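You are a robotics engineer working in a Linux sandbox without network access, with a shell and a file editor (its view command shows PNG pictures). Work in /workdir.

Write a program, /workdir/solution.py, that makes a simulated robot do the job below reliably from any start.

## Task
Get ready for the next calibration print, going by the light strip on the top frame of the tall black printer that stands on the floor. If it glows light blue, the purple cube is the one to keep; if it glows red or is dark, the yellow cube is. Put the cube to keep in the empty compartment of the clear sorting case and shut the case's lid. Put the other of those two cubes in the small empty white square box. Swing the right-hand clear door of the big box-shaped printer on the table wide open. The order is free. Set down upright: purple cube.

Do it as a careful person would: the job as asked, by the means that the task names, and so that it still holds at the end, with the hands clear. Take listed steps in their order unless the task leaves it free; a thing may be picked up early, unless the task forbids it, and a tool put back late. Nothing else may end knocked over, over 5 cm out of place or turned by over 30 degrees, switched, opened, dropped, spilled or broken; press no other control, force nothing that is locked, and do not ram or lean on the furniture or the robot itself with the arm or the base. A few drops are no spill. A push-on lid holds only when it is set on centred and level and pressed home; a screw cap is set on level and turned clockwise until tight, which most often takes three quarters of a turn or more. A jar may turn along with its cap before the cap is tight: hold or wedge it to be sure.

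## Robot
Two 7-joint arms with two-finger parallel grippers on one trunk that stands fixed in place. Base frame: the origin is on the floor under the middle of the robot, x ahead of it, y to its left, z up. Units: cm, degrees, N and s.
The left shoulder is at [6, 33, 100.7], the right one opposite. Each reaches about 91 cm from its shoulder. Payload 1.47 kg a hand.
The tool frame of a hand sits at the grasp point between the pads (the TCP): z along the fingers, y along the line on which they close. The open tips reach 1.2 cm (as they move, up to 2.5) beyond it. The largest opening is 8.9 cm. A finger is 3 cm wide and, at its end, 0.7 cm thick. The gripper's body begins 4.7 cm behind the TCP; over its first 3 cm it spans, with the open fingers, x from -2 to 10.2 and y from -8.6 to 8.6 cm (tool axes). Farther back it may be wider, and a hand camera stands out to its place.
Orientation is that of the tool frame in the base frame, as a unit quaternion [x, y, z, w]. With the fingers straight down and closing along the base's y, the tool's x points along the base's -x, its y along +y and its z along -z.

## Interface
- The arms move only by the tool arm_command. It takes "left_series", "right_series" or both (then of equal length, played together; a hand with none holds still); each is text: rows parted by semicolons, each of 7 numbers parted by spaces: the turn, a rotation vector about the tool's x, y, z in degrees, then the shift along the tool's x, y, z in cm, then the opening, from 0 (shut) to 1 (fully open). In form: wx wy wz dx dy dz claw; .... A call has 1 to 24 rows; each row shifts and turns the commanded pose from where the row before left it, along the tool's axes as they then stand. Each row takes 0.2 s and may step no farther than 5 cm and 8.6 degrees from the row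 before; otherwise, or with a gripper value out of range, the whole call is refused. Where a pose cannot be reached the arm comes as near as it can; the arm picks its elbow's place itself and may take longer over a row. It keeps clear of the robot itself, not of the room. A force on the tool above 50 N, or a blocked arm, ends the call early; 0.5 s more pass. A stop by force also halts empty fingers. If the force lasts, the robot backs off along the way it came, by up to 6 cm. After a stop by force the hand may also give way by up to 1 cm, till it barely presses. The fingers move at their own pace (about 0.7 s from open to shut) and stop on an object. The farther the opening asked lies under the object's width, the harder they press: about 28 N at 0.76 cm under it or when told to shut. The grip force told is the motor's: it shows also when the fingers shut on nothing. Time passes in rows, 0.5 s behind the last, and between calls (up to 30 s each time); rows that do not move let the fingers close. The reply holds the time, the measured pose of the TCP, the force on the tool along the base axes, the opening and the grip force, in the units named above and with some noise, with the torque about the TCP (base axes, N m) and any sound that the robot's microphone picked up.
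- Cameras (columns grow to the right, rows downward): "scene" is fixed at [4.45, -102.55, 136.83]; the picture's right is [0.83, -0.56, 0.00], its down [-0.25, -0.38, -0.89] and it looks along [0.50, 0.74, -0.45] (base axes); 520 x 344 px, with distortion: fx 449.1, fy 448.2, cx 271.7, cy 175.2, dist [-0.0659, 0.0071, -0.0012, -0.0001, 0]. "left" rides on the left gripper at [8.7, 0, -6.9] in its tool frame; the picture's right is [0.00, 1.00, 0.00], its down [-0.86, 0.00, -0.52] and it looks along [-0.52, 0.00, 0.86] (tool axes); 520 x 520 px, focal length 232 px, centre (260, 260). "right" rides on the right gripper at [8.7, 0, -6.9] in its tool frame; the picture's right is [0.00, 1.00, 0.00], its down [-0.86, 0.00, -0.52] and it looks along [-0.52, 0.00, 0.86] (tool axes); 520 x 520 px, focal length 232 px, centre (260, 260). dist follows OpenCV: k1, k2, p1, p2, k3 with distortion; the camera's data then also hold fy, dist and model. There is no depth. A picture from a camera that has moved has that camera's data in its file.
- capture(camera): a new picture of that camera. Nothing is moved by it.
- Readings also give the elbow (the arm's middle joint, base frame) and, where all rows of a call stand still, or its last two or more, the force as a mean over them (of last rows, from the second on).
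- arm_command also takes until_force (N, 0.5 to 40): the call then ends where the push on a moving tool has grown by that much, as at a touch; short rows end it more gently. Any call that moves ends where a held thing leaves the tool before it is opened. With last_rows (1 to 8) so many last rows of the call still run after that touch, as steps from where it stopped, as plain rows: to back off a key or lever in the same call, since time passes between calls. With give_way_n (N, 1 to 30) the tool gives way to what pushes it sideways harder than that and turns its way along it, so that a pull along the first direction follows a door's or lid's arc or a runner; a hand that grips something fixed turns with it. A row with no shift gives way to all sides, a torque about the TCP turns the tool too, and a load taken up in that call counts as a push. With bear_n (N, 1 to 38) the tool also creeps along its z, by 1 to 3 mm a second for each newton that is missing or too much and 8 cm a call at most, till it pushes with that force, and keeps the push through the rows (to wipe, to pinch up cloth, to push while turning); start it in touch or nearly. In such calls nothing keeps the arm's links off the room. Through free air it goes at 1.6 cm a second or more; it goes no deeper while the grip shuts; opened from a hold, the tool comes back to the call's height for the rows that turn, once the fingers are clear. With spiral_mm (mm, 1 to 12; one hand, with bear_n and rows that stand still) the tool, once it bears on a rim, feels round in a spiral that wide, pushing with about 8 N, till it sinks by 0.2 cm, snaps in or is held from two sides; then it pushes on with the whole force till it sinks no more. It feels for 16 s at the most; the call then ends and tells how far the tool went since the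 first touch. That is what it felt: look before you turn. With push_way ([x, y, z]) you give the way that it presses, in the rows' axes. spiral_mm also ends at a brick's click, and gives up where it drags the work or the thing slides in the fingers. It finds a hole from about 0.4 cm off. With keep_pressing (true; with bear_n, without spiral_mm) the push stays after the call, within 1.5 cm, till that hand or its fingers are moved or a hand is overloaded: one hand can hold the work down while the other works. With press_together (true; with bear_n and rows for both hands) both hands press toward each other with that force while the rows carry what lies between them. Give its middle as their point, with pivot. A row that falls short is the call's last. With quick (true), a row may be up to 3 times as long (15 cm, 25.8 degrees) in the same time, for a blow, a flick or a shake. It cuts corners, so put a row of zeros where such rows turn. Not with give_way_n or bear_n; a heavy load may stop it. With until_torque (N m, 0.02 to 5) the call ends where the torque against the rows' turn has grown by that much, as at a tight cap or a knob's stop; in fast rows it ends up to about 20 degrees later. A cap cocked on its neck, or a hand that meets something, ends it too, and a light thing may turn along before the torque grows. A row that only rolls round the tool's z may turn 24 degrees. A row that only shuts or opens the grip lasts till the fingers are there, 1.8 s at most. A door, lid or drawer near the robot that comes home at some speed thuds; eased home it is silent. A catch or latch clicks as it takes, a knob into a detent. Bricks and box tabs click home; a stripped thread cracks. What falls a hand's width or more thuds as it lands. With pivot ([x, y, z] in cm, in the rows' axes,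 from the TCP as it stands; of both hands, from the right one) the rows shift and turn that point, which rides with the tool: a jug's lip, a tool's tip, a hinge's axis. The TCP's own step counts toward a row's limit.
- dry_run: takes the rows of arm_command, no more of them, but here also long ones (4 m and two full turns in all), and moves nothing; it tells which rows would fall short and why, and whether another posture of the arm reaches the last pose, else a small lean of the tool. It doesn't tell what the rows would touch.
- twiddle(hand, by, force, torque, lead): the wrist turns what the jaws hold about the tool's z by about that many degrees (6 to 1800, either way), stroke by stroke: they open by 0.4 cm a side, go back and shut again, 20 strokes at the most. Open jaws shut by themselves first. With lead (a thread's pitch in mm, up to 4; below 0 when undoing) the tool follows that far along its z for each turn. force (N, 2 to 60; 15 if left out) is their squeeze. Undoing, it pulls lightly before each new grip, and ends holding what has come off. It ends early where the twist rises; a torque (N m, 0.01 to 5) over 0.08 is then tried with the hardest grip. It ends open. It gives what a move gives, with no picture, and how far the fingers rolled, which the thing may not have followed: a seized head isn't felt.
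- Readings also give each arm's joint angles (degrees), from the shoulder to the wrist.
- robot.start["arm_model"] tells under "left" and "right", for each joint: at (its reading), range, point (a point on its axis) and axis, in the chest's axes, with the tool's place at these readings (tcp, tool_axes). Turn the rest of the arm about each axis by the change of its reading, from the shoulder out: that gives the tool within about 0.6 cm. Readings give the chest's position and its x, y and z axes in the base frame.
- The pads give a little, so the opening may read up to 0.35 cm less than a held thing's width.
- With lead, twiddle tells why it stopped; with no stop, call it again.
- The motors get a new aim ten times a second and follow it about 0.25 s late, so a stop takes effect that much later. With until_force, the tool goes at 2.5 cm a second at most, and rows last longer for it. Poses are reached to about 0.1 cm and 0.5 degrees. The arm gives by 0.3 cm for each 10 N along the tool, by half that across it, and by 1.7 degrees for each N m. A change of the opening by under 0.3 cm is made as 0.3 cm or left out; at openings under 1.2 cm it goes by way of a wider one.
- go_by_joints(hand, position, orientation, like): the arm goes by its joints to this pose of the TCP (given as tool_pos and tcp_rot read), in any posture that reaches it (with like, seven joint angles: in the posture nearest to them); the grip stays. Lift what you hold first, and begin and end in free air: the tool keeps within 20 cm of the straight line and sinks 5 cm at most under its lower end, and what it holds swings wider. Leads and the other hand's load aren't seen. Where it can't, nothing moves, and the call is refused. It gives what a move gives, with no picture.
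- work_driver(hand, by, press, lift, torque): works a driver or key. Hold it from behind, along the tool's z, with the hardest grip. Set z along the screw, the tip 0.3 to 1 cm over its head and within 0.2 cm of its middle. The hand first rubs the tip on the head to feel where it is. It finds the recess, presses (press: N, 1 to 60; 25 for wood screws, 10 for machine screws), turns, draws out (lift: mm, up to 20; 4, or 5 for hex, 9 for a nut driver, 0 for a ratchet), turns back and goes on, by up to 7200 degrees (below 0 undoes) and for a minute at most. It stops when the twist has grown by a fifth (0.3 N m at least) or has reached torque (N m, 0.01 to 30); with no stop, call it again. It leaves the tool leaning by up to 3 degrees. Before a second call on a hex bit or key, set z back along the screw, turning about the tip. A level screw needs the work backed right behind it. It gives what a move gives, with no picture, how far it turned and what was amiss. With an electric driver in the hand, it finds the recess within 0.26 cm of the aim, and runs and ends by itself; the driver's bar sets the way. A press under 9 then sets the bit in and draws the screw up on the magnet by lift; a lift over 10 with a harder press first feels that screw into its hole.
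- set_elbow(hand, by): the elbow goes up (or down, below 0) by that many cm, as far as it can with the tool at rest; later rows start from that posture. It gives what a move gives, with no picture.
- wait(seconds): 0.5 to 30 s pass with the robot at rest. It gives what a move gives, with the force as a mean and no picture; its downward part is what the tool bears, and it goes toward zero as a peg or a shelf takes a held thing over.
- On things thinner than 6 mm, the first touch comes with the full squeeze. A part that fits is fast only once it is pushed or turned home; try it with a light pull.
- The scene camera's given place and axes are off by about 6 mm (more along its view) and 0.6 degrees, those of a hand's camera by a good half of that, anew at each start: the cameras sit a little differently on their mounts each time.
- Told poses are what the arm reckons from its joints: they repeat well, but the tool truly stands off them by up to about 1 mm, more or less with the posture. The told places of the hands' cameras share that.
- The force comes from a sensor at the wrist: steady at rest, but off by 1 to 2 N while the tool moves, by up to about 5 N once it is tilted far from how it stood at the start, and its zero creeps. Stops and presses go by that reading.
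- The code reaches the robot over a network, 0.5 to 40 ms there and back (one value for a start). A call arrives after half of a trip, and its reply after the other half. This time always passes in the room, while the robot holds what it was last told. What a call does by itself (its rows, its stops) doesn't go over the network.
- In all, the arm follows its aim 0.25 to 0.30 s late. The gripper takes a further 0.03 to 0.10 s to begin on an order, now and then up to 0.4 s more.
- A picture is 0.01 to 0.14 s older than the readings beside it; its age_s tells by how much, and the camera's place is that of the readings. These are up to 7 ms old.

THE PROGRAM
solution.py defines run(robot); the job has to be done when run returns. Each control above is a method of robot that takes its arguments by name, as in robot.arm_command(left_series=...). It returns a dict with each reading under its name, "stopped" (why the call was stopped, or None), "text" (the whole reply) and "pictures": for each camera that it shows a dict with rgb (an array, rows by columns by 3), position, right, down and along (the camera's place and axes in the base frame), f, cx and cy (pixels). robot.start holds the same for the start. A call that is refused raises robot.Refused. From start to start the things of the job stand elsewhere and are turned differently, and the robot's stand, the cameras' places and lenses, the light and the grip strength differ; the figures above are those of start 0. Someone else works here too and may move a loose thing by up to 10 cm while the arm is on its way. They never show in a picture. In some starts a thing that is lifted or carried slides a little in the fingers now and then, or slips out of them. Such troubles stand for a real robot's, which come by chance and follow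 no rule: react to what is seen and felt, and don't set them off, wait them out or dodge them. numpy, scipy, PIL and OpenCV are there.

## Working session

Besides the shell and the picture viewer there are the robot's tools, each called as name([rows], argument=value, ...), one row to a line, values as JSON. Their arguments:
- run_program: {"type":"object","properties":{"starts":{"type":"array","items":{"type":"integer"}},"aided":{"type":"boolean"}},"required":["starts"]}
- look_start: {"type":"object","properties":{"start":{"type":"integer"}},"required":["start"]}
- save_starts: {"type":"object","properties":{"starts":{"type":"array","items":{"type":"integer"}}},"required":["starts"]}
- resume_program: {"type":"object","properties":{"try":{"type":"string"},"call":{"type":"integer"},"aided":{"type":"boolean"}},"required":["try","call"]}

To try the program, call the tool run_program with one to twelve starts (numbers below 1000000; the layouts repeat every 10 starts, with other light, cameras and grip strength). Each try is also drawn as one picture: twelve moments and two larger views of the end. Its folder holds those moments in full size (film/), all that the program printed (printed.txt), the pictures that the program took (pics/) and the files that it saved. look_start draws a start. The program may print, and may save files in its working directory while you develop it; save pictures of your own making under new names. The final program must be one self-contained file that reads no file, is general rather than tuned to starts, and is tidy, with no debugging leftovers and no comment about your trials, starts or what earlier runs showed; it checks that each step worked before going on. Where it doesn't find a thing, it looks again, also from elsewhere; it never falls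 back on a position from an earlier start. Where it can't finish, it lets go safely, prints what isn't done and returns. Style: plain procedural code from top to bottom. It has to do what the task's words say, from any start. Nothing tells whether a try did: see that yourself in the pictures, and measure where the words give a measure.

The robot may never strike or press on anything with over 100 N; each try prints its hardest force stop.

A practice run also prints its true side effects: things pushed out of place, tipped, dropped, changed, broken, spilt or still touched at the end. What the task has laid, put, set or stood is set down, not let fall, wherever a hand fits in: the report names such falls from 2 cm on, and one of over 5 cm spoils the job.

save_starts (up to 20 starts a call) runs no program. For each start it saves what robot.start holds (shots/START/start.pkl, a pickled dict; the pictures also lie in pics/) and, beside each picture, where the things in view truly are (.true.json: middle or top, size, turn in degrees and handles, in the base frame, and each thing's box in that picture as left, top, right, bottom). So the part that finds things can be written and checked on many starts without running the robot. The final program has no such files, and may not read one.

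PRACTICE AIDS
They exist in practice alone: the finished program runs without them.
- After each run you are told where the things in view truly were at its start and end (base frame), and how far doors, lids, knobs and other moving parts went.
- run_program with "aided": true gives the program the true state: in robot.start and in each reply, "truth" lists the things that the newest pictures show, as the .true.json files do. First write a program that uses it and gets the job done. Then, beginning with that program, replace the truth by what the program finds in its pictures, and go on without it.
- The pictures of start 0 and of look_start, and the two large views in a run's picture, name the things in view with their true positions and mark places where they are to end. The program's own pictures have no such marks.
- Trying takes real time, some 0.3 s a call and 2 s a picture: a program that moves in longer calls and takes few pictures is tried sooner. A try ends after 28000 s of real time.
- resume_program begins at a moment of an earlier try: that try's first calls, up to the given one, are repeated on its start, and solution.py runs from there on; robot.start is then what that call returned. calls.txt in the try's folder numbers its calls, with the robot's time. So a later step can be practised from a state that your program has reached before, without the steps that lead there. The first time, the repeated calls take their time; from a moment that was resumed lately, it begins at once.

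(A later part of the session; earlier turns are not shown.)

```bash
cd /workdir && sed -n 1,480p solution.py
```

```text
"""Sort two test cubes by the delta printer's light strip, shut the sorting case, open the box printer's door.

Units are cm, degrees and N. "Room" coordinates are tied to the box printer and are found from the pictures.
"""
import cv2
import numpy as np
from scipy.ndimage import map_coordinates
from scipy.optimize import minimize
from scipy.spatial.transform import Rotation

HANDS = ("left", "right")
OTHER = {"left": "right", "right": "left"}
UP = np.array([0.0, 0.0, 1.0])
RNG = np.random.default_rng(0)

NOW = {}     # the robot's latest readings
WORLD = {}   # what has been found so far: the room's pose, the cubes, the box, the case, the door
REST = {}    # the posture in which each arm waits while the other one works


class Trouble(Exception):
    """A step that could not be carried out."""


class Unreachable(Trouble):
    """A place that no arm can get to."""


def unit(v):
    v = np.asarray(v, float)
    return v / np.linalg.norm(v, axis=-1, keepdims=True)


def turn(axis, angle):
    """Rotation matrices about one axis, for one angle or an array of them."""
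    x, y, z = axis
    k = np.array([[0, -z, y], [z, 0, -x], [-y, x, 0]], float)
    a = np.radians(np.asarray(angle, float))[..., None, None]
    return np.eye(3) + np.sin(a) * k + (1 - np.cos(a)) * (k @ k)


def about_z(angle):
    return turn((0, 0, 1), angle)


def about_y(angle):
    return turn((0, 1, 0), angle)


def rotate(rot, v):
    return (rot @ np.asarray(v, float)[..., None])[..., 0]


def flip(rot):
    return np.swapaxes(rot, -1, -2)


def turn_between(a, b):
    """Rotation vectors (radians, base axes) that take orientations a to b."""
    return Rotation.from_matrix(b @ flip(a)).as_rotvec()


def grid(*ranges):
    """All combinations of the given values, one array for each range."""
    return [g.ravel() for g in np.meshgrid(*[np.asarray(r, float) for r in ranges], indexing="ij")]


def wrap(angle, period=360.0):
    return (angle + period / 2) % period - period / 2


def pointing(heading, tilt, flipped=0):
    """Tool with level jaws, leaning by tilt from straight down so that its fingers point along heading.

    The camera is on the lower side; flipped puts it on the upper side.
    """
    return about_z(heading) @ about_y(180 - np.asarray(tilt, float)) @ about_z(180 * np.asarray(flipped, float))


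# ---------------------------------------------------------------- the arms' geometry

# Right arm stretched upright, measured from its shoulder. The left arm is its mirror image.
JOINT_AXES = [(0, 0, 1), (0, 1, 0)] * 3 + [(0, 0, 1)]
JOINT_POINTS = np.array([[0, 0, 0], [0, 0, 0], [0, 0, 29.3], [5.25, 0, 29.3],
                         [-2.5, 0, 63.55], [-2.5, 0, 63.55], [-10.1, 0, 73.25]])
TCP_POINT = np.array([-10.1, 0, 88.23])
JOINT_SIGNS = {"left": np.array([-1, 1, -1, 1, -1, 1, -1]), "right": np.ones(7)}
JOINT_LOW = np.array([-170, -112, -170, 25, -170, -90, -170])
JOINT_HIGH = np.array([170, 114, 170, 172, 170, 172, 170])
JOINT_LEVERS = np.radians([60, 70, 45, 55, 24, 28, 11])   # cm of sweep for each degree

# Link, two end points, radius.
LINK_SHAPES = [
    (0, (0, 0, -24), (0, 0, -12), 5.2),
    (1, (0, 0, -8), (0, 0, 0), 5.3), (1, (0, 3.5, 0), (0, 7.2, 0), 5.3),
    (2, (0, 7.6, 4), (0, 7.2, 12.5), 5.2), (2, (0, 3.5, 12.5), (0, 0, 12.5), 5.0), (2, (0, 0, 16), (0, 0, 20), 4.5),
    (3, (1, 0, 24), (5.25, 2.2, 29.3), 4.8), (3, (5.25, -2, 29.3), (5.25, -6.3, 29.3), 5.5),
    (4, (2.5, -6.5, 33), (-2.5, -6.2, 38.5), 5.2), (4, (-2.5, -3, 38.5), (-2.5, 0, 38.5), 4.6),
    (5, (-2.5, 0, 42), (-2.5, 0, 49), 4.4), (5, (-2.5, -2.5, 52.5), (-2.5, -5, 57), 3.9),
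    (5, (-2.5, -5, 60.3), (-2.5, -4.8, 63.55), 3.9),
    (6, (-2.5, -1, 63.55), (-2.5, 2.2, 63.55), 4.0), (6, (-6.3, 1, 63.7), (-6.3, 1, 66.5), 4.2),
    (6, (-10.1, 0, 63.3), (-10.1, 0, 72.5), 4.2)]
# Gripper body and camera as balls in the tool frame.
HAND_BALLS = [(0, 2, -12.8, 3.8), (0, -2, -12.8, 3.8), (0, 2.3, -9.8, 3.5), (0, -2.3, -9.8, 3.5),
              (0, 3, -7, 2.8), (0, 0, -7, 2.8), (0, -3, -7, 2.8), (0, 4.6, -15.7, 1.5), (0, -4.6, -15.7, 1.5),
              (-3.7, 0, -8.7, 2.1), (-3.7, 0, -10.7, 2.1), (8.8, 0, -7.7, 2.2), (6.5, 0, -9.3, 1.2), (4.5, 0, -10.5, 1.2)]
GRIPPER, KNUCKLE, PAD = 7, 8, 9   # numbered on from the links
FULL_OPENING, PAD_WIDTH = 8.9, 3.0


def shoulder(hand):
    return np.array([6.0, 33.0 if hand == "left" else -33.0, NOW["chest position"][2]])


def link_frames(hand, q):
    """Frames of links 0 to 7 for rows of joint angles. The last one is the tool frame."""
    q = np.atleast_2d(q) * JOINT_SIGNS[hand]
    rots, places = [np.broadcast_to(np.eye(3), (len(q), 3, 3))], [np.broadcast_to(shoulder(hand), (len(q), 3))]
    for axis, point, angle in zip(JOINT_AXES, JOINT_POINTS, q.T):
        rot = rots[-1] @ turn(axis, angle)
        places.append(places[-1] + rots[-1] @ point - rot @ point)
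        rots.append(rot)
    places[7] = places[7] + rots[7] @ TCP_POINT
    rots[7] = rots[7] * [-1, -1, 1]
    return rots, places


def tool_pose(hand, q):
    rots, places = link_frames(hand, q)
    return places[7], rots[7]


def postures(hand, pos, rot, step=5.0):
    """Joint angles that reach the given tool poses, and the index of the pose that each row reaches."""
    pos, rot = np.reshape(pos, (-1, 3)), np.reshape(rot, (-1, 3, 3))
    index, q7 = grid(range(len(pos)), np.arange(-168, 169, step))
    index, q7 = index.astype(int), q7 + RNG.uniform(-step / 2, step / 2, len(q7))
    rot6 = (rot * [-1, -1, 1])[index] @ about_z(-q7)
    span = pos[index] + rot6 @ (JOINT_POINTS[5] - TCP_POINT) - shoulder(hand)
    upper, fore = JOINT_POINTS[3], JOINT_POINTS[4] - JOINT_POINTS[3]
    bend = ((span ** 2).sum(1) - upper @ upper - fore @ fore) / (2 * np.linalg.norm(upper) * np.linalg.norm(fore))
    q4 = np.degrees(np.arccos(np.clip(bend, -1, 1)) + np.arccos(unit(upper) @ unit(fore)))
    local = about_y(-q4) @ upper + fore
    wrist_axis = rot6[:, :, 1]
    across = span - wrist_axis * (span * wrist_axis).sum(1, keepdims=True)
    share = local[:, 2] / (np.linalg.norm(across, axis=1) + 1e-9)
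    keep = (abs(bend) < 1) & (abs(share) < 1)
    index, q7, q4, rot6, span, local, wrist_axis, across, share = (
        a[keep] for a in (index, q7, q4, rot6, span, local, wrist_axis, across, share))
    found = []
    for side in (1, -1):
        aside = side * np.sqrt(1 - share ** 2)[:, None] * np.cross(wrist_axis, unit(across))
        z4 = share[:, None] * unit(across) + aside
        x4 = (span - local[:, 2:] * z4) / local[:, :1]
        rot4 = np.stack([x4, np.cross(z4, x4), z4], axis=-1)
        a, b = rot4 @ about_y(-q4), flip(rot4) @ rot6
        q5, q6 = np.arctan2(-b[:, 0, 1], b[:, 1, 1]), np.arctan2(-b[:, 2, 0], b[:, 2, 2])
        for lean in (1, -1):
            q1, q3 = np.arctan2(lean * a[:, 1, 2], lean * a[:, 0, 2]), np.arctan2(lean * a[:, 2, 1], -lean * a[:, 2, 0])
            q2 = lean * np.arccos(np.clip(a[:, 2, 2], -1, 1))
            found.append(np.degrees(np.c_[q1, q2, q3, np.radians(q4), q5, q6, np.radians(q7)]))
    q, index = np.concatenate(found) * JOINT_SIGNS[hand], np.tile(index, 4)
    keep = slack(q) > 0
    return q[keep], index[keep]


def slack(q):
    """Degrees to the nearest joint limit."""
    return np.minimum(q - JOINT_LOW, JOINT_HIGH - q).min(-1)


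def follow(hand, q, pos, rot):
    """The postures that the least joint motion leads to at nearby tool poses, and how far these are missed."""
    q = np.array(np.atleast_2d(q), float)
    for last in (False, False, False, True):
        rots, places = link_frames(hand, q)
        error = np.c_[pos - places[7], 20 * turn_between(rots[7], rot)]
        if last:
            return q, np.linalg.norm(error, axis=1)
        axes = np.stack([rots[j] @ JOINT_AXES[j] * JOINT_SIGNS[hand][j] for j in range(7)], axis=1)
        arms = np.stack([places[7] - places[j] - rots[j] @ JOINT_POINTS[j] for j in range(7)], axis=1)
        jac = np.concatenate([np.cross(axes, arms), 20 * axes], axis=2)
        change = np.degrees(rotate(jac, np.linalg.solve(flip(jac) @ jac + 0.5 * np.eye(6), error[..., None])[..., 0]))
        q = np.clip(q + change / np.maximum(1, abs(change).max(1, keepdims=True) / 12), JOINT_LOW, JOINT_HIGH)


def tip_reach(opening):
    """How far the fingertips stand beyond the TCP: the linkage carries them outward as they close."""
    return float(np.interp(opening, [0, 2, 4, 6, 7.5, 8.9], [2.45, 2.5, 2.38, 2.05, 1.67, 1.2]))


def hand_balls(opening):
    """Balls round the gripper in the tool frame, and the part that each belongs to."""
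    half, tip = opening / 2, tip_reach(opening)
    knuckle, elbow = np.array([half + 1.0, tip - 4.6]), np.array([4.3 + 0.39 * opening, -4.1 - 0.27 * opening])
    links = [(0.6, *knuckle, 0.85), (-0.6, *knuckle, 0.85), (0, *(knuckle + elbow) / 2, 1.1), (0, *elbow, 1.1)]
    pads = [(x, half + 0.33, tip - back, 0.38) for x in (-1.17, 1.17) for back in (0.33, 1.3, 2.4, 3.6)]
    pads += [(0, half + 0.33, tip - 0.33, 0.38), (0, half + 0.7, tip - 1.5, 0.75), (0, half + 0.7, tip - 3.0, 0.75)]
    finger = np.array(links + pads)
    parts = [KNUCKLE] * len(links) + [PAD] * len(pads)
    return np.r_[HAND_BALLS, finger, finger * [1, -1, 1, 1]], [GRIPPER] * len(HAND_BALLS) + 2 * parts


def arm_balls(hand, q, opening):
    """Middles (postures x balls x 3), radii and link numbers of the balls round an arm."""
    rots, places = link_frames(hand, q)
    mirror = [1, -1 if hand == "left" else 1, 1]
    middles, radii, links = [], [], []
    for link, a, b, radius in LINK_SHAPES:
        points = np.linspace(a, b, 2 + int(np.linalg.norm(np.subtract(a, b)) / 4.3)) * mirror
        middles.append(points @ flip(rots[link]) + places[link][:, None])
        radii += [radius] * len(points)
        links += [link] * len(points)
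    balls, parts = hand_balls(opening)
    middles.append(balls[:, :3] @ flip(rots[7]) + places[7][:, None])
    return np.concatenate(middles, axis=1).astype(np.float32), np.r_[radii, balls[:, 3]], np.r_[links, parts]


# ---------------------------------------------------------------- what is in the way

TABLE_TOP = 72.0
# Furniture in room coordinates: low corner, high corner.
FURNITURE = {
    "table": ((49.3, -78, 60), (125, 200, TABLE_TOP)),
    "printer": ((53.8, -20.05, 72), (118.5, 47, 174)),
    "right hinges": ((52.6, -19.8, 80), (54, -14, 129)),
    "left hinges": ((52.6, 41, 80), (54, 46.6, 129)),
    "top flap": ((51.5, -20, 134), (54, 47, 150)),
    "left handle": ((49.7, 15.9, 99), (54, 17.7, 112.5)),
    "first post": ((79.1, -58, 72), (85, -52.1, 87)),
    "posts": ((86, -59, 72), (113, -51.8, 91)),
    "tub": ((79.5, -82, 72), (114, -56.5, 86)),
    "bag in the tub": ((80, -80, 72), (98, -60, 91)),
    "boards": ((112, -75, 72), (125, -20, 135)),
    "socket bar": ((46.5, -73, 111), (54, -64.5, 138)),
    "socket cable": ((49.3, -70.3, 138), (51.8, -67.8, 220)),
    "cord": ((47.3, -67.6, 0), (49.5, -65.4, 113)),
    "shelves": ((0, -160, 0), (125, -93, 135)),
    "ceiling": ((-200, -200, 205), (200, 200, 220))}
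DELTA_POSTS = np.array([[26.8, -49.9], [4.6, -85.5], [46.5, -87.0]])
DELTA_TOP = 99.5
# The robot's own stand, in the base frame.
STAND = {"plate": ((-17, -46, 68), (17, 46, 74)), "mast": ((-13.5, -3.5, 74), (-6.5, 3.5, 165)),
         "head": ((-15, -8, 147), (4, 8, 166))}

DOOR_HINGE = np.array([53.5, -16.9, 0.0])
DOOR_WIDTH, DOOR_BOTTOM, DOOR_TOP, DOOR_STOP = 30.4, 74.5, 133.0, 120.0
DOOR_INSET = 0.6                             # from the hinge line back to the pane's middle
HANDLE = np.array([-2.9, 26.9, 105.8])       # middle of the bar, from the hinge line of the shut door

CUBE_SIZE = 2.0
BOX_WIDTH, BOX_HEIGHT, BOX_FLOOR = 8.4, 3.5, 0.3
# The case's frame: origin on the table under the middle of the hinge, x toward the front, y along the hinge.
CASE_DEPTH, CASE_LENGTH, CASE_HEIGHT, CASE_FLOOR = 12.6, 20.0, 2.2, 0.3
LID_AXIS_HEIGHT, LID_DEPTH, LID_OPEN = 2.4, 13.3, 100.0


def in_room(points):
    """Room coordinates to base coordinates."""
    return np.asarray(points, float) @ about_z(WORLD["room"][2]).T + [*WORLD["room"][:2], 0]


def to_room(points):
    return (np.asarray(points, float) - [*WORLD["room"][:2], 0]) @ about_z(WORLD["room"][2])


def block(origin, rot, low, high):
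    """A box given by two corners in a frame, as middle, axes and half sizes."""
    return origin + rotate(rot, np.add(low, high) / 2), rot, np.subtract(high, low) / 2


def door_frame(angle):
    return WORLD["hinge"], about_z(WORLD["room"][2] + np.asarray(angle, float))


def door_blocks(angle):
    frame = door_frame(angle)
    return {"door": block(*frame, (DOOR_INSET - 0.3, 0, DOOR_BOTTOM), (DOOR_INSET + 0.3, DOOR_WIDTH, DOOR_TOP)),
            "handle": block(*frame, HANDLE - [0.8, 0.8, 6.7], HANDLE + [3.2, 0.8, 6.7])}


def thing_frame(name):
    x, y, yaw = WORLD[name]
    return np.array([x, y, TABLE_TOP]), about_z(yaw)


def relative_to(name, point):
    origin, rot = thing_frame(name)
    return (point - origin) @ rot


def over_case(point):
    x, y, _ = relative_to("case", point) if "case" in WORLD else np.zeros(3)
    return 0 < x < CASE_DEPTH and abs(y) < CASE_LENGTH / 2


def over_box(point):
    return abs(relative_to("box", point)[:2]).max() < BOX_WIDTH / 2


def cube_foot(name):
    spot = thing_frame(name)[0]
    return spot + UP * (CASE_FLOOR * over_case(spot) + BOX_FLOOR * over_box(spot))


def lid_frame(angle):
    origin, rot = thing_frame("case")
    return origin + LID_AXIS_HEIGHT * UP, rot @ about_y(-np.asarray(angle, float))


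def lid_block(angle):
    return block(*lid_frame(angle), (0, -CASE_LENGTH / 2, -0.2), (LID_DEPTH, CASE_LENGTH / 2, 0.2))


def obstacles():
    """Everything known to be in the way, by name, as blocks in the base frame."""
    room = in_room([0, 0, 0]), about_z(WORLD["room"][2])
    found = {name: block(*room, *corners) for name, corners in FURNITURE.items()}
    found.update({name: block(np.zeros(3), np.eye(3), *corners) for name, corners in STAND.items()})
    for k in range(3):
        a, b = DELTA_POSTS[k], DELTA_POSTS[(k + 1) % 3]
        frame = in_room([*a, 0]), room[1] @ about_z(np.degrees(np.arctan2(*(b - a)[::-1])))
        length = np.linalg.norm(b - a)
        found[f"delta side {k}"] = block(*frame, (-4.8, -5.5, 0), (length + 4.8, 5.5, DELTA_TOP))
    found["delta middle"] = block(*room, (14, -90, 0), (42, -64, DELTA_TOP + 1))
    found.update(door_blocks(WORLD["door"]))
    for name in ("purple", "yellow", "green"):
        if name in WORLD:
            found[name] = block(*thing_frame(name), (-1, -1, 0), (1, 1, CUBE_SIZE + 0.1))
    if "box" in WORLD:
        half, (origin, rot) = BOX_WIDTH / 2, thing_frame("box")
        for k in range(4):
            frame = origin, rot @ about_z(90 * k)
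            found[f"box wall {k}"] = block(*frame, (half - 0.5, -half, 0), (half, half, BOX_HEIGHT))
            found[f"box corner {k}"] = block(*frame, (half - 1.0, half - 1.0, 0), (half, half, BOX_HEIGHT))
    if "case" in WORLD:
        half = CASE_LENGTH / 2
        found["case"] = block(*thing_frame("case"), (0, -half, 0), (CASE_DEPTH, half, CASE_HEIGHT))
        found["lid"] = lid_block(WORLD["lid"])
    else:
        found["what may stand on the table"] = block(*room, (54, -62, TABLE_TOP), (112, -20, TABLE_TOP + 16))
    return found


def block_gap(middles, radii, middle, rot, half):
    """Gaps between balls (postures x balls) and one block."""
    middle, rot, half = (np.asarray(a, np.float32) for a in (middle, rot, half))
    local = abs((middles - middle) @ rot) - half
    outside = np.maximum(local, 0)
    return np.sqrt(np.einsum("...i,...i", outside, outside)) - radii.astype(np.float32)


def ball_gaps(a, a_radii, b, b_radii):
    square = (a * a).sum(-1)[..., None] + (b * b).sum(-1)[..., None, :] - 2 * a @ flip(b)
    return np.sqrt(np.maximum(square, 0)) - (a_radii[:, None] + b_radii).astype(np.float32)


def clearance(hand, q, opening=None, without=(), touching=(), close=False, instead=None):
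    """The least gap between an arm and everything else, for rows of joint angles, with the other arm at rest.

    Obstacles named in without are left out, and those in touching are left out for the pads. instead holds
    blocks at the places that they are to be moved to, where they must clear the other arm too. close credits
    the gripper with some room, as its place is known far better than the elbow's.
    """
    opening = NOW[hand + "_opening"] if opening is None else opening
    middles, radii, links = arm_balls(hand, q, opening)
    credit = np.float32(close * np.interp(links, [6, GRIPPER, KNUCKLE, PAD], [0, 0.8, 1.5, 1.7]))
    low, high = middles.min(0), middles.max(0)
    least = np.full(len(middles), 7.0)
    for name, (middle, rot, half) in {**obstacles(), **(instead or {})}.items():
        reach = abs(rot) @ half + 7 + radii[:, None]
        use = np.all((middle + reach > low) & (middle - reach < high), axis=1)
        use &= (links > (1 if name in STAND else 0)) & ((links < PAD) | (name not in touching))
        if use.any() and name not in without:
            least = np.minimum(least, (block_gap(middles[:, use], radii[use], middle, rot, half) + credit[use]).min(1))
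    near, far = links <= 5, (links >= 3) & (links <= GRIPPER)
    apart = (links[far][None] - links[near][:, None] >= 3) | ((links[near] == 5)[:, None] & (links[far] == GRIPPER))
    own = ball_gaps(middles[:, near], radii[near], middles[:, far], radii[far])
    own += np.where((links[near] <= 1)[:, None] & (links[far] >= 6), -1.0, 2.0)   # the arm shies away from its own base
    least = np.minimum(least, own[:, apart].min(1))
    other = OTHER[hand]
    theirs, their_radii, their_links = arm_balls(other, REST.get(other, joints(other)), NOW[other + "_opening"])
    use = np.all((theirs[0] > low.min(0) - 18) & (theirs[0] < high.max(0) + 18), axis=1) & (their_links < PAD)
    if use.any():
        gaps = ball_gaps(middles[:, links > 0], radii[links > 0], theirs[0, use], their_radii[use])
        least = np.minimum(least, gaps.min((1, 2)) - 1.0)
    for shape in (instead or {}).values():
        least = np.minimum(least, block_gap(theirs, their_radii, *shape).min())
    return least


# ---------------------------------------------------------------- moving

# Clearances: sought on the way through free air, good and least for planned work, and where a move is broken off.
TRAVEL_GAP, GOOD_GAP, LEAST_GAP, ALARM_GAP = 3.0, 3.0, 1.8, 1.4


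def order(robot, control, **arguments):
    """Use one of the robot's controls and keep its readings."""
    try:
        reply = getattr(robot, control)(**arguments)
    except robot.Refused as why:
        raise Trouble(f"{control} was refused: {why}")
    NOW.update(reply)
    NOW["clicks"] = NOW.get("clicks", 0) + ("click" in reply["text"])
    return reply


def joints(hand):
    return np.array(NOW[hand + "_joint angles"], float)


def hand_pose(hand):
    return np.array(NOW[hand + "_tool_pos"], float), Rotation.from_quat(NOW[hand + "_tcp_rot"]).as_matrix()


def sweep(a, b):
    """Roughly how far, in cm, the arm's parts travel between two postures."""
    return np.linalg.norm((np.asarray(b) - a) * JOINT_LEVERS, axis=-1)


def between(a, b):
    return np.linspace(a, b, 2 + int(sweep(a, b) / 1.5))


def plan_path(hand, goal):
    """Postures from the present one to the goal, with clear straight joint moves between them."""
    ends = np.array([joints(hand), goal])
    end_gaps = clearance(hand, ends)

    def clear_part(a, b, gap):
        q = between(a, b)
        need = np.minimum(gap, (end_gaps - 0.3 + 0.04 * sweep(q[:, None], ends)).min(1))
        good = np.cumprod(clearance(hand, q) >= need).astype(bool)
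        return q[good], good[-1]

    for gap in (TRAVEL_GAP, 0.6 * TRAVEL_GAP):
        path = list(ends) if clear_part(*ends, gap)[1] else grow_trees(ends, lambda a, b: clear_part(a, b, gap))
        if path is not None:
            break
    else:
        raise Trouble(f"no clear way for the {hand} arm")
    for _ in range(60 if len(path) > 2 else 0):
        dense = [(k, q) for k in range(len(path) - 1) for q in between(path[k], path[k + 1])]
        (i, a), (j, b) = (dense[n] for n in sorted(RNG.integers(len(dense), size=2)))
        if i < j and clear_part(a, b, gap)[1]:
            path = path[:i + 1] + [a, b] + path[j + 1:]
    short = [0]
    while short[-1] < len(path) - 1:
        start = short[-1]
        short.append(next((k for k in range(len(path) - 1, start + 1, -1) if clear_part(path[start], path[k], gap)[1]),
                          start + 1))
    return [path[k] for k in short]


def grow_trees(ends, clear_part):
    """Grow a tree of postures from each end until the two meet."""
    trees = [[(end, None)] for end in ends]

    def extend(tree, target):
        parent = int(sweep(np.array([node for node, _ in tree]), target).argmin())
        q, whole = clear_part(tree[parent][0], target)
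        for node in ([*q[8:-1:8], q[-1]] if whole else q[4:-2:8]):
            tree.append((node, parent))
            parent = len(tree) - 1
        return whole

    def branch(tree):
        nodes, k = [], len(tree) - 1
        while k is not None:
            nodes.append(tree[k][0])
            k = tree[k][1]
        return nodes

    for attempt in range(900):
        one, other = trees[attempt % 2], trees[1 - attempt % 2]
        size = len(one)
        around = one[RNG.integers(size)][0] if attempt % 3 else ends.mean(0)
        extend(one, np.clip(around + RNG.normal(0, RNG.choice([12, 30, 60]), 7), JOINT_LOW, JOINT_HIGH))
        if len(one) > size and extend(other, one[-1][0]):
```

```bash
cd /workdir && sed -n 480,900p solution.py
```

```text
        if len(one) > size and extend(other, one[-1][0]):
            return branch(trees[0])[::-1] + branch(trees[1])[1:]
    return None


def swing_arm(robot, hand, goal):
    """Bring an arm to a posture by its joints, through free air."""
    for _ in range(6):
        path = plan_path(hand, goal)
        stops = [q for a, b in zip(path, path[1:])
                 for q in np.linspace(a, b, 2 + int(max(sweep(a, b) / 26, abs(b - a).max() / 45)))[1:]]
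        for k, q in enumerate(stops):
            pos, rot = tool_pose(hand, q)
            reply = order(robot, "go_by_joints", hand=hand, position=pos[0].tolist(),
                          orientation=Rotation.from_matrix(rot[0]).as_quat().tolist(), like=q.tolist())
            if reply["stopped"]:
                raise Trouble(f"the {hand} arm was stopped on its way: {reply['stopped']}")
            if k == len(stops) - 1:
                return
            planned = clearance(hand, between(q, stops[k + 1])).min()
            if clearance(hand, between(joints(hand), stops[k + 1])).min() < min(planned - 0.7, 1.5):
                break
    raise Trouble(f"the {hand} arm keeps straying from its way")


def glide(start_pos, start_rot, pos, rot, step=1.5):
    """Poses along a straight move, the start left out."""
    spin = turn_between(start_rot, rot)
    count = int(max(np.linalg.norm(pos - start_pos) / step, np.degrees(np.linalg.norm(spin)) / min(7, 4 * step))) + 1
    shares = np.arange(1, count + 1)[:, None] / count
    return start_pos + shares * (pos - start_pos), Rotation.from_rotvec(shares * spin).as_matrix() @ start_rot


def run_poses(robot, hand, places, rots, opening, **options):
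    """Lead the tool through a list of poses, one row each. Returns the reply of the last call."""
    rots = np.broadcast_to(rots, (len(places), 3, 3))
    for first in range(0, len(places), 24):
        pos, rot = hand_pose(hand)
        rows = []
        for next_pos, next_rot in zip(places[first:first + 24], rots[first:first + 24]):
            spin = Rotation.from_matrix(rot.T @ next_rot).as_rotvec(degrees=True)
            rows.append(" ".join(f"{v:.4f}" for v in (*spin, *rot.T @ (next_pos - pos), min(opening / FULL_OPENING, 1))))
            pos, rot = next_pos, next_rot
        reply = order(robot, "arm_command", **{hand + "_series": "; ".join(rows)}, **options)
        if reply["stopped"]:
            break
    return reply


def move(robot, hand, pos, rot, opening, step=1.5, **options):
    return run_poses(robot, hand, *glide(*hand_pose(hand), pos, rot, step), opening, **options)


def set_opening(robot, hand, opening):
    return order(robot, "arm_command", **{hand + "_series": f"0 0 0 0 0 0 {min(opening / FULL_OPENING, 1):.4f}"})


def merit(hand, q, gap, enough=3.5):
    """How good postures are to go to: roomy, near, and away from joint limits and singular postures."""
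    return (np.minimum(gap, enough) - 0.012 * sweep(joints(hand), q) - 0.06 * np.maximum(0, 15 - slack(q))
            - 0.06 * np.maximum(0, 12 - abs(q[:, 1])) - 0.04 * np.maximum(0, 15 - abs(q[:, 5])))


def rehearse(hand, q, steps, least=0.5, jitter=0.0):
    """Predict how the arm would follow a row of tool poses from each of the postures q.

    Each step holds places, orientations (one for all, or one for each posture) and the scene for clearance().
    jitter shakes the joints by so many degrees before each step, to show how far the prediction can be trusted.
    Returns the postures at each step and their clearance, lessened near joint limits; it is -inf once they fail.
    """
    q, alive = np.array(q, float), np.arange(len(q))
    trail, gaps = np.zeros((len(steps), *q.shape)), np.full((len(steps), len(q)), -np.inf)
    for k, (pos, rot, scene) in enumerate(steps):
        if not len(alive):
            break
        reached, miss = follow(hand, q[alive] + RNG.normal(0, jitter, (len(alive), 7)),
                               np.broadcast_to(pos, (len(q), 3))[alive], np.broadcast_to(rot, (len(q), 3, 3))[alive])
        gap = np.minimum(clearance(hand, reached, **scene), 1.0 + 0.25 * slack(reached))
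        gap = np.minimum(gap, 6.0 - 0.15 * abs(reached - q[alive]).max(1))
        q[alive] = trail[k, alive] = reached
        good = (miss < 0.15) & (gap > least)
        alive = alive[good]
        gaps[k, alive] = gap[good]
    return trail, gaps


def some(count, limit):
    return np.sort(RNG.permutation(count)[:limit])


def path_gap(hand, places, rots, **scene):
    """The least clearance that the arm would have if it followed these poses now."""
    return rehearse(hand, joints(hand)[None], [(pos, rot, scene) for pos, rot in zip(places, rots)])[1].min()


def lead(robot, hand, places, rots, opening, scene, **options):
    """Follow poses a few at a time while the arm's actual posture promises a clear way. Returns how many were reached."""
    rots = np.broadcast_to(rots, (len(places), 3, 3))
    for first in range(0, len(places), 8):
        if (path_gap(hand, places[first:first + 10], rots[first:first + 10], **scene) < ALARM_GAP
                or run_poses(robot, hand, places[first:first + 8], rots[first:first + 8], opening, **options)["stopped"]):
            return first
    return len(places)


def way_out(hand, q, **scene):
    """The posture at the end of a short straight move from a narrow place into freer air, if it needs one."""
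    start_gap = clearance(hand, q, **scene)[0]
    if start_gap > (5.0 if scene.get("close") else 3.5):
        return None
    (pos,), (rot,) = tool_pose(hand, q)
    shifts = unit(0.5 * UP - 0.5 * rot[:, 2] + RNG.normal(0, 0.6, (120, 3))) * RNG.uniform(3, 9, (120, 1))
    steps = [(pos + share * shifts, rot, scene) for share in np.linspace(0, 1, 7)[1:]]
    trail, gaps = rehearse(hand, np.tile(q, (len(shifts), 1)), steps, min(start_gap, 2.0) - 0.6)
    best = (gaps[-1] + gaps.min(0) + gaps.mean(0)).argmax()
    return trail[-1, best] if gaps[-1, best] > start_gap + 0.3 else None


def leave(robot, hand, **scene):
    """Draw the hand out of a narrow place."""
    out = way_out(hand, joints(hand), **scene)
    if out is not None:
        (pos,), (rot,) = tool_pose(hand, out)
        move(robot, hand, pos, rot, NOW[hand + "_opening"], step=0.5, until_force=12)


def travel(robot, hand, goal, **scene):
    """Bring an arm to a posture, with straight guarded moves where it starts or ends in a narrow place."""
    if clearance(hand, goal, close=True)[0] < ALARM_GAP / 2:
        raise Trouble(f"there is no room where the {hand} arm was to go")
    (pos,), (rot,) = tool_pose(hand, goal)
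    direct = glide(*hand_pose(hand), pos, rot)
    if sweep(joints(hand), goal) > 8 or path_gap(hand, *direct, **scene) < LEAST_GAP:
        leave(robot, hand, close=True)
        outside = way_out(hand, goal, **scene)
        swing_arm(robot, hand, goal if outside is None else outside)
        if outside is None:
            return
    if move(robot, hand, pos, rot, NOW[hand + "_opening"], step=0.5, until_force=12)["stopped"]:
        raise Trouble(f"the {hand} hand met something on its way")


def at_rest(hand):
    return hand in REST and sweep(joints(hand), REST[hand]) < 3


def bring(robot, hand, goal, opening, **scene):
    """Send the other arm back to its rest, and bring this one to a posture with its fingers at the opening."""
    other = OTHER[hand]
    if not at_rest(other):
        travel(robot, other, REST[other])
        REST[other] = joints(other)
    if abs(NOW[hand + "_opening"] - opening) > 0.3:
        if NOW[hand + "_opening"] < opening:
            leave(robot, hand, close=True)
        set_opening(robot, hand, opening)
    travel(robot, hand, goal, **scene)


def fold_arms(robot):
    """Give each arm that isn't at rest a posture away from the door's swing and the other arm, and bring it there."""
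    for hand in HANDS:
        if at_rest(hand):
            continue
        q1, q2, q4, q6 = grid(np.arange(-160, 161, 10), (-35, -15), (115, 140), (35, 65))
        q = np.c_[q1, q2, 0 * q1, q4, 0 * q1, q6, np.full(len(q1), np.clip(joints(hand)[6], -120, 120))]
        middles, radii, links = arm_balls(hand, q, FULL_OPENING)
        busy = np.minimum(np.linalg.norm((middles - WORLD["hinge"])[..., :2], axis=-1) - DOOR_WIDTH,
                          np.linalg.norm(middles - shoulder(OTHER[hand]) - 15 * UP, axis=-1) - 30) - radii
        outreach = np.linalg.norm((middles - shoulder(hand))[..., :2], axis=-1).max(1)
        gap = clearance(hand, q)
        score = (np.minimum(gap, 4) - 10 * (gap < LEAST_GAP) + 0.25 * np.minimum(busy[:, links > 2].min(1), 22)
                 - 0.1 * np.maximum(outreach, 35) - 0.004 * sweep(joints(hand), q))
        travel(robot, hand, q[score.argmax()])
        REST[hand] = joints(hand)


# ---------------------------------------------------------------- pictures

CAMERA_PLACE = np.array([8.66, 0, -6.95])
CAMERA_AXES = np.array([[0, 1, 0], [-0.856, 0, -0.517], [-0.517, 0, 0.856]])   # right, down, along; in the tool frame
# Half of the open hand's outline as its camera sees it: the two ends of a finger's edges, and the body's rim.
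FINGER_EDGES = np.array([[(1.5, 5.28, -2.3), (1.5, 5.28, 0.8)], [(1.5, 5.05, 1.15), (1.5, 4.65, 1.15)],
                         [(1.1, 4.46, 1.14), (-1.1, 4.46, 1.14)], [(-1.45, 4.46, 0.7), (-1.45, 4.46, -2.2)]])
BODY_RIM = np.c_[(2.7, 2.64, 2.56, 2.26, 1.78, 1.29), (0, 2.6, 3.3, 4.0, 4.7, 5.3), np.full(6, -4.7)]
MOUNT_PLAY = np.array([0.25, 0.25, 0.4, 0.3, 0.3, 0.3])   # usual shift and turn of a hand's camera, in its own axes
GRIPPER_ROW = 425   # the gripper's body fills a hand camera's picture from about this row down
MOUNTS = {}         # for each hand's camera: what it has shown of the open hand, and its shift and turn


def as_view(shot, camera):
    """A picture with what is needed to measure in it."""
    view = {"camera": camera, "rgb": shot["rgb"], "eye": np.array(shot["position"], float),
            "axes": np.array([shot["right"], shot["down"], shot["along"]], float),
            "focal": np.array([shot["f"], shot.get("fy", shot["f"])]), "centre": np.array([shot["cx"], shot["cy"]]) - 0.5,
            "distortion": np.array(shot.get("dist", np.zeros(5)), float),
            "brightness": np.log(shot["rgb"].astype(np.float32).mean(2) + 12)}
    if camera in HANDS:
        view.update(tool=hand_pose(camera), opening=NOW[camera + "_opening"], holding=holds_cube(camera))
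        mount = MOUNTS.setdefault(camera, {"gradients": [], "error": np.zeros(6)})
        if view["opening"] > FULL_OPENING - 0.1 and len(mount["gradients"]) < 4:
            calibrate(view, mount)
        view["eye"] += mount["error"][:3] @ view["axes"]
        view["axes"] = Rotation.from_rotvec(mount["error"][3:], degrees=True).as_matrix().T @ view["axes"]
    return view


def picture(robot, camera):
    return as_view(robot.capture(camera=camera)["pictures"][camera], camera)


def project(view, points):
    """Pixels of points in the base frame; far outside the picture for points that the lens doesn't take in."""
    local = (np.asarray(points, float) - view["eye"]) @ view["axes"].T
    x, y = np.moveaxis(local[..., :2] / np.maximum(local[..., 2:], 1e-3), -1, 0)
    k1, k2, p1, p2, k3 = view["distortion"]
    r = np.minimum(x * x + y * y, 1.5)
    gain = 1 + r * (k1 + r * (k2 + r * k3))
    bent = np.stack([x * gain + 2 * p1 * x * y + p2 * (r + 2 * x * x), y * gain + p1 * (r + 2 * y * y) + 2 * p2 * x * y], -1)
    return np.where(local[..., 2:] > 0.5, view["centre"] + view["focal"] * bent, -1e4)


def on_level(view, pixels, height):
    """Where the lines of sight through pixels reach a height."""
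    flat = (np.reshape(pixels, (-1, 1, 2)) - view["centre"]) / view["focal"]
    rays = np.c_[cv2.undistortPoints(flat, np.eye(3), view["distortion"])[:, 0], np.ones(len(flat))] @ view["axes"]
    return view["eye"] + rays * ((height - view["eye"][2]) / rays[:, 2])[:, None]


def sample(image, pixels):
    """Values of a one-channel image between its pixels; 0 outside."""
    return map_coordinates(image, [pixels[..., 1], pixels[..., 0]], order=1)


def in_picture(view, pixels, margin=2):
    return np.all((pixels > margin) & (pixels < np.array(view["rgb"].shape[1::-1]) - 1 - margin), axis=-1)


def slopes(image, blur=0.9, strong=0.04):
    """The gradient of an image as two images, with strong edges counting no more than clear ones."""
    dy, dx = np.gradient(cv2.GaussianBlur(image, (0, 0), blur))
    return np.array([dx, dy]) / (np.hypot(dx, dy) + strong)


def edge_strength(gradient, pixels):
    """How much brighter it gets toward the right of lines (... x points x 2), at each of their points."""
    way = np.gradient(pixels, axis=-2)
    way /= np.linalg.norm(way, axis=-1, keepdims=True) + 1e-9
    return sample(gradient[1], pixels) * way[..., 0] - sample(gradient[0], pixels) * way[..., 1]


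def polish(score, start, steps):
    """Climb from start to the nearest peak of score."""
    simplex = np.r_[[start], start + np.diag(steps)]
    return minimize(lambda x: -score(x), start, method="Nelder-Mead",
                    options={"initial_simplex": simplex, "xatol": 0.004, "fatol": 1e-3}).x


def calibrate(view, mount):
    """Find how a hand's camera really sits, by where its pictures show the open hand."""
    edges = np.r_[FINGER_EDGES, np.stack([BODY_RIM[:-1], BODY_RIM[1:]], axis=1)]
    on_body = np.tile(np.arange(len(edges)) >= len(FINGER_EDGES), 2)[:, None]
    edges = np.r_[edges, edges[:, ::-1] * [1, -1, 1]]
    outline = (np.linspace(edges[:, 0], edges[:, 1], 8, axis=1) - CAMERA_PLACE) @ CAMERA_AXES.T

    def match(shift, spin, gradient):
        local = (outline - shift[..., None, None, :]) @ Rotation.from_rotvec(spin, degrees=True).as_matrix()
        strength = edge_strength(gradient, view["centre"] + view["focal"] * local[..., :2] / local[..., 2:])
        return (np.where(on_body, strength, abs(strength)).sum((-1, -2))
                - 0.3 * ((shift / MOUNT_PLAY[:3]) ** 2).sum(-1) - 1.0 * ((spin / MOUNT_PLAY[3:]) ** 2).sum())

    shifts = np.stack(grid(*[np.linspace(-3, 3, 23) * play for play in MOUNT_PLAY[:3]]), axis=1)
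    mount["votes"] = mount.get("votes", 0) + match(shifts, np.zeros(3), slopes(view["brightness"], 2, 0.05))
    mount["gradients"].append(slopes(view["brightness"], strong=0.1))
    mount["error"] = polish(lambda x: np.mean([match(x[:3], x[3:], gradient) for gradient in mount["gradients"]]),
                            np.r_[shifts[mount["votes"].argmax()], 0, 0, 0], [0.04] * 3 + [0.2] * 3)


def colour_ratios(view):
    """Logarithms of red and blue over green, with the picture's colour cast taken out."""
    if "ratios" not in view:
        logs = np.log(cv2.GaussianBlur(view["rgb"].astype(np.float32), (0, 0), 0.6) + 10)
        ratios = np.array([logs[..., 0] - logs[..., 1], logs[..., 2] - logs[..., 1]])
        view["ratios"] = ratios - np.median(ratios[:, logs[..., 1] > np.log(60)], axis=1)[:, None, None]
    return view["ratios"]


def corners(low, high):
    return np.stack(grid(*zip(low, high)), axis=1)


def silhouette(pixels, count=48):
    """Evenly spaced points round the convex hull of pixels, with its inside on their right."""
    hull = pixels[cv2.convexHull(pixels.astype(np.float32), returnPoints=False)[:, 0]]
    hull = np.r_[hull, hull[:1]]
    along = np.r_[0, np.cumsum(np.linalg.norm(np.diff(hull, axis=0), axis=1))]
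    spots = (np.arange(count) + 0.5) / count * along[-1]
    return np.stack([np.interp(spots, along, hull[:, 0]), np.interp(spots, along, hull[:, 1])], axis=-1)


def free_part(view):
    """The part of a hand camera's picture that the hand itself leaves free, as ones and zeros."""
    if "free" not in view:
        view["free"] = np.ones(view["brightness"].shape, np.float32)
        (pos, rot), (balls, parts) = view["tool"], hand_balls(view["opening"])
        for part, side in zip(*grid((KNUCKLE, PAD), (-1, 1))):
            group = balls[(np.array(parts) == part) & (side * balls[:, 1] > 0)]
            points = (group[:, None, :3] + group[:, None, 3:] * corners((-1.1,) * 3, (1.1,) * 3)).reshape(-1, 3)
            points = np.r_[points, [[1.2, side * 1.2, -5.0]]] if part == KNUCKLE else points
            cv2.fillConvexPoly(view["free"], cv2.convexHull(np.int32(project(view, pos + points @ rot.T))), 0)
        if view["holding"]:
            load = corners((-2.2, -1.3, -1), (2.2, 1.3, 3.4))
            cv2.fillConvexPoly(view["free"], cv2.convexHull(np.int32(project(view, pos + load @ rot.T))), 0)
        view["free"][GRIPPER_ROW:] = 0
    return view["free"]


def unhidden(view, pixels):
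    return sample(free_part(view), pixels) > 0.99


# ---------------------------------------------------------------- aiming a hand camera

CAMERA_SIGHT = unit([-0.28, 0, 0.96])   # a line of sight halfway between the fingertips and the picture's top


def viewpoint(hand, target, toward_eye, distances, spread):
    """The best posture for a hand's camera to see the target from within spread degrees of a direction."""
    count = 1500
    aside = unit(np.cross(toward_eye, RNG.normal(size=(count, 3))))
    off = np.radians(spread) * np.sqrt(RNG.uniform(size=(count, 1)))
    sight = -(np.cos(off) * unit(toward_eye) + np.sin(off) * aside)
    distance = RNG.uniform(*distances, size=(count, 1))
    right = unit(np.cross(sight, RNG.normal(size=(count, 3))))
    in_tool = np.stack([[0, 1, 0], np.cross(CAMERA_SIGHT, [0, 1, 0]), CAMERA_SIGHT], axis=-1)
    rot = np.stack([right, np.cross(sight, right), sight], axis=-1) @ in_tool.T
    q, index = postures(hand, target - distance * sight - rot @ CAMERA_PLACE, rot, step=12)
    if not len(q):
        return None, -np.inf
    cost = np.degrees(off[index, 0]) / spread + (distance[index, 0] - distances[0]) / np.ptp(distances)
    pick = np.argsort(0.5 * cost - merit(hand, q, 0) + RNG.uniform(0, 1.5, len(q)))[:2500]
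    q, cost = q[pick], cost[pick]
    gap = clearance(hand, q)
    score = np.where(gap > 2.0, merit(hand, q, gap) - 0.5 * cost, -np.inf)
    return q[score.argmax()], score.max()


def look(robot, target, toward_eye, distances, spread=15):
    """Take a picture of the target with whichever hand gets there best."""
    for wider in (1, 2):
        near, far = distances
        choices = {hand: viewpoint(hand, target, toward_eye, (near, far * (0.6 + 0.4 * wider)), spread * wider)
                   for hand in HANDS}
        hand = max(HANDS, key=lambda hand: choices[hand][1])
        if np.isfinite(choices[hand][1]):
            bring(robot, hand, choices[hand][0], NOW[hand + "_opening"])
            return picture(robot, hand)
    raise Unreachable("no camera can be brought to where it is needed")


# ---------------------------------------------------------------- finding the room

PRINTER_FRONT = np.array([54.0, 13.35, 0.0])   # on the floor under the middle of the box printer's front


def green_parts():
    """The box printer's green hinges, catches and motor mounts, as corner points in room coordinates."""
    hinge, catch = corners((53, -20.1, 81.25), (54.75, -15.1, 88)), corners((53.5, 11.4, 73.7), (54.4, 15.4, 74.8))
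    mount = np.array([(x, y, z) for z in (75.1, 78.1)
                      for x, y in ((58.7, -16), (57.4, -9), (61.7, -8.8), (66.7, -13.2), (66.5, -16.8))])
    one_side = [hinge, hinge + 39.8 * UP, mount]
    other_side = [part * [1, -1, 1] + [0, 2 * PRINTER_FRONT[1], 0] for part in one_side]
    return one_side + other_side + [catch, catch + 59 * UP, corners((108.5, 11.4, 73.5), (113.7, 15.4, 78.4))]


def greenness(view):
    red, blue = colour_ratios(view)
    return np.clip(np.minimum(-red, -0.5 * blue) / 0.3, 0, 1)


def from_front(points, x, y, yaw):
    """Room points in the base frame, were the printer's front at x, y and turned by yaw."""
    return (points - PRINTER_FRONT) @ flip(about_z(yaw)) + np.stack([x, y, 0 * x], axis=-1)[..., None, :]


def rough_front(views):
    """The pose of the printer's front that brings its green parts nearest to green in the pictures."""
    middles = np.array([part.mean(0) for part in green_parts()])
    x, y = grid(np.arange(20, 100, 2.5), np.arange(-50, 100, 2.5))
    yaws = np.arange(-90, 91, 3.0)
    votes = np.zeros((len(yaws), len(x)))
    for view in views:
        green = cv2.morphologyEx(np.uint8(greenness(view) > 0.7), cv2.MORPH_OPEN, np.ones((2, 2), np.uint8))
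        away = cv2.distanceTransform(1 - green, cv2.DIST_L2, 3) / view["focal"][0]
        for k, yaw in enumerate(yaws):
            points = from_front(middles, x, y, yaw)
            pixels = project(view, points)
            miss = sample(away, pixels) * ((points - view["eye"]) @ view["axes"][2])
            votes[k] += ((np.exp(-(miss / 2.5) ** 2) - 0.15) * in_picture(view, pixels)).sum(1)
    peaks = []
    for _ in range(4):
        k, n = np.unravel_index(votes.argmax(), votes.shape)
        peaks.append(np.array([x[n], y[n], yaws[k]]))
        votes[np.ix_(abs(yaws - yaws[k]) < 4, np.hypot(x - x[n], y - y[n]) < 3)] = -np.inf
    return peaks


def locate_room(views):
    """Set the room's pose from pictures that show the box printer. Returns how well its green parts match."""
    parts = green_parts()

    def match(pose, gradients):
        total = 0.0
        for view, gradient in zip(views, gradients):
            for part in parts:
                pixels = project(view, from_front(part, *pose))
                if in_picture(view, pixels, -40).all():
                    total += edge_strength(gradient, silhouette(pixels)).mean() * (1 if view["camera"] in HANDS else 0.3)
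        return total

    poses = rough_front(views)
```

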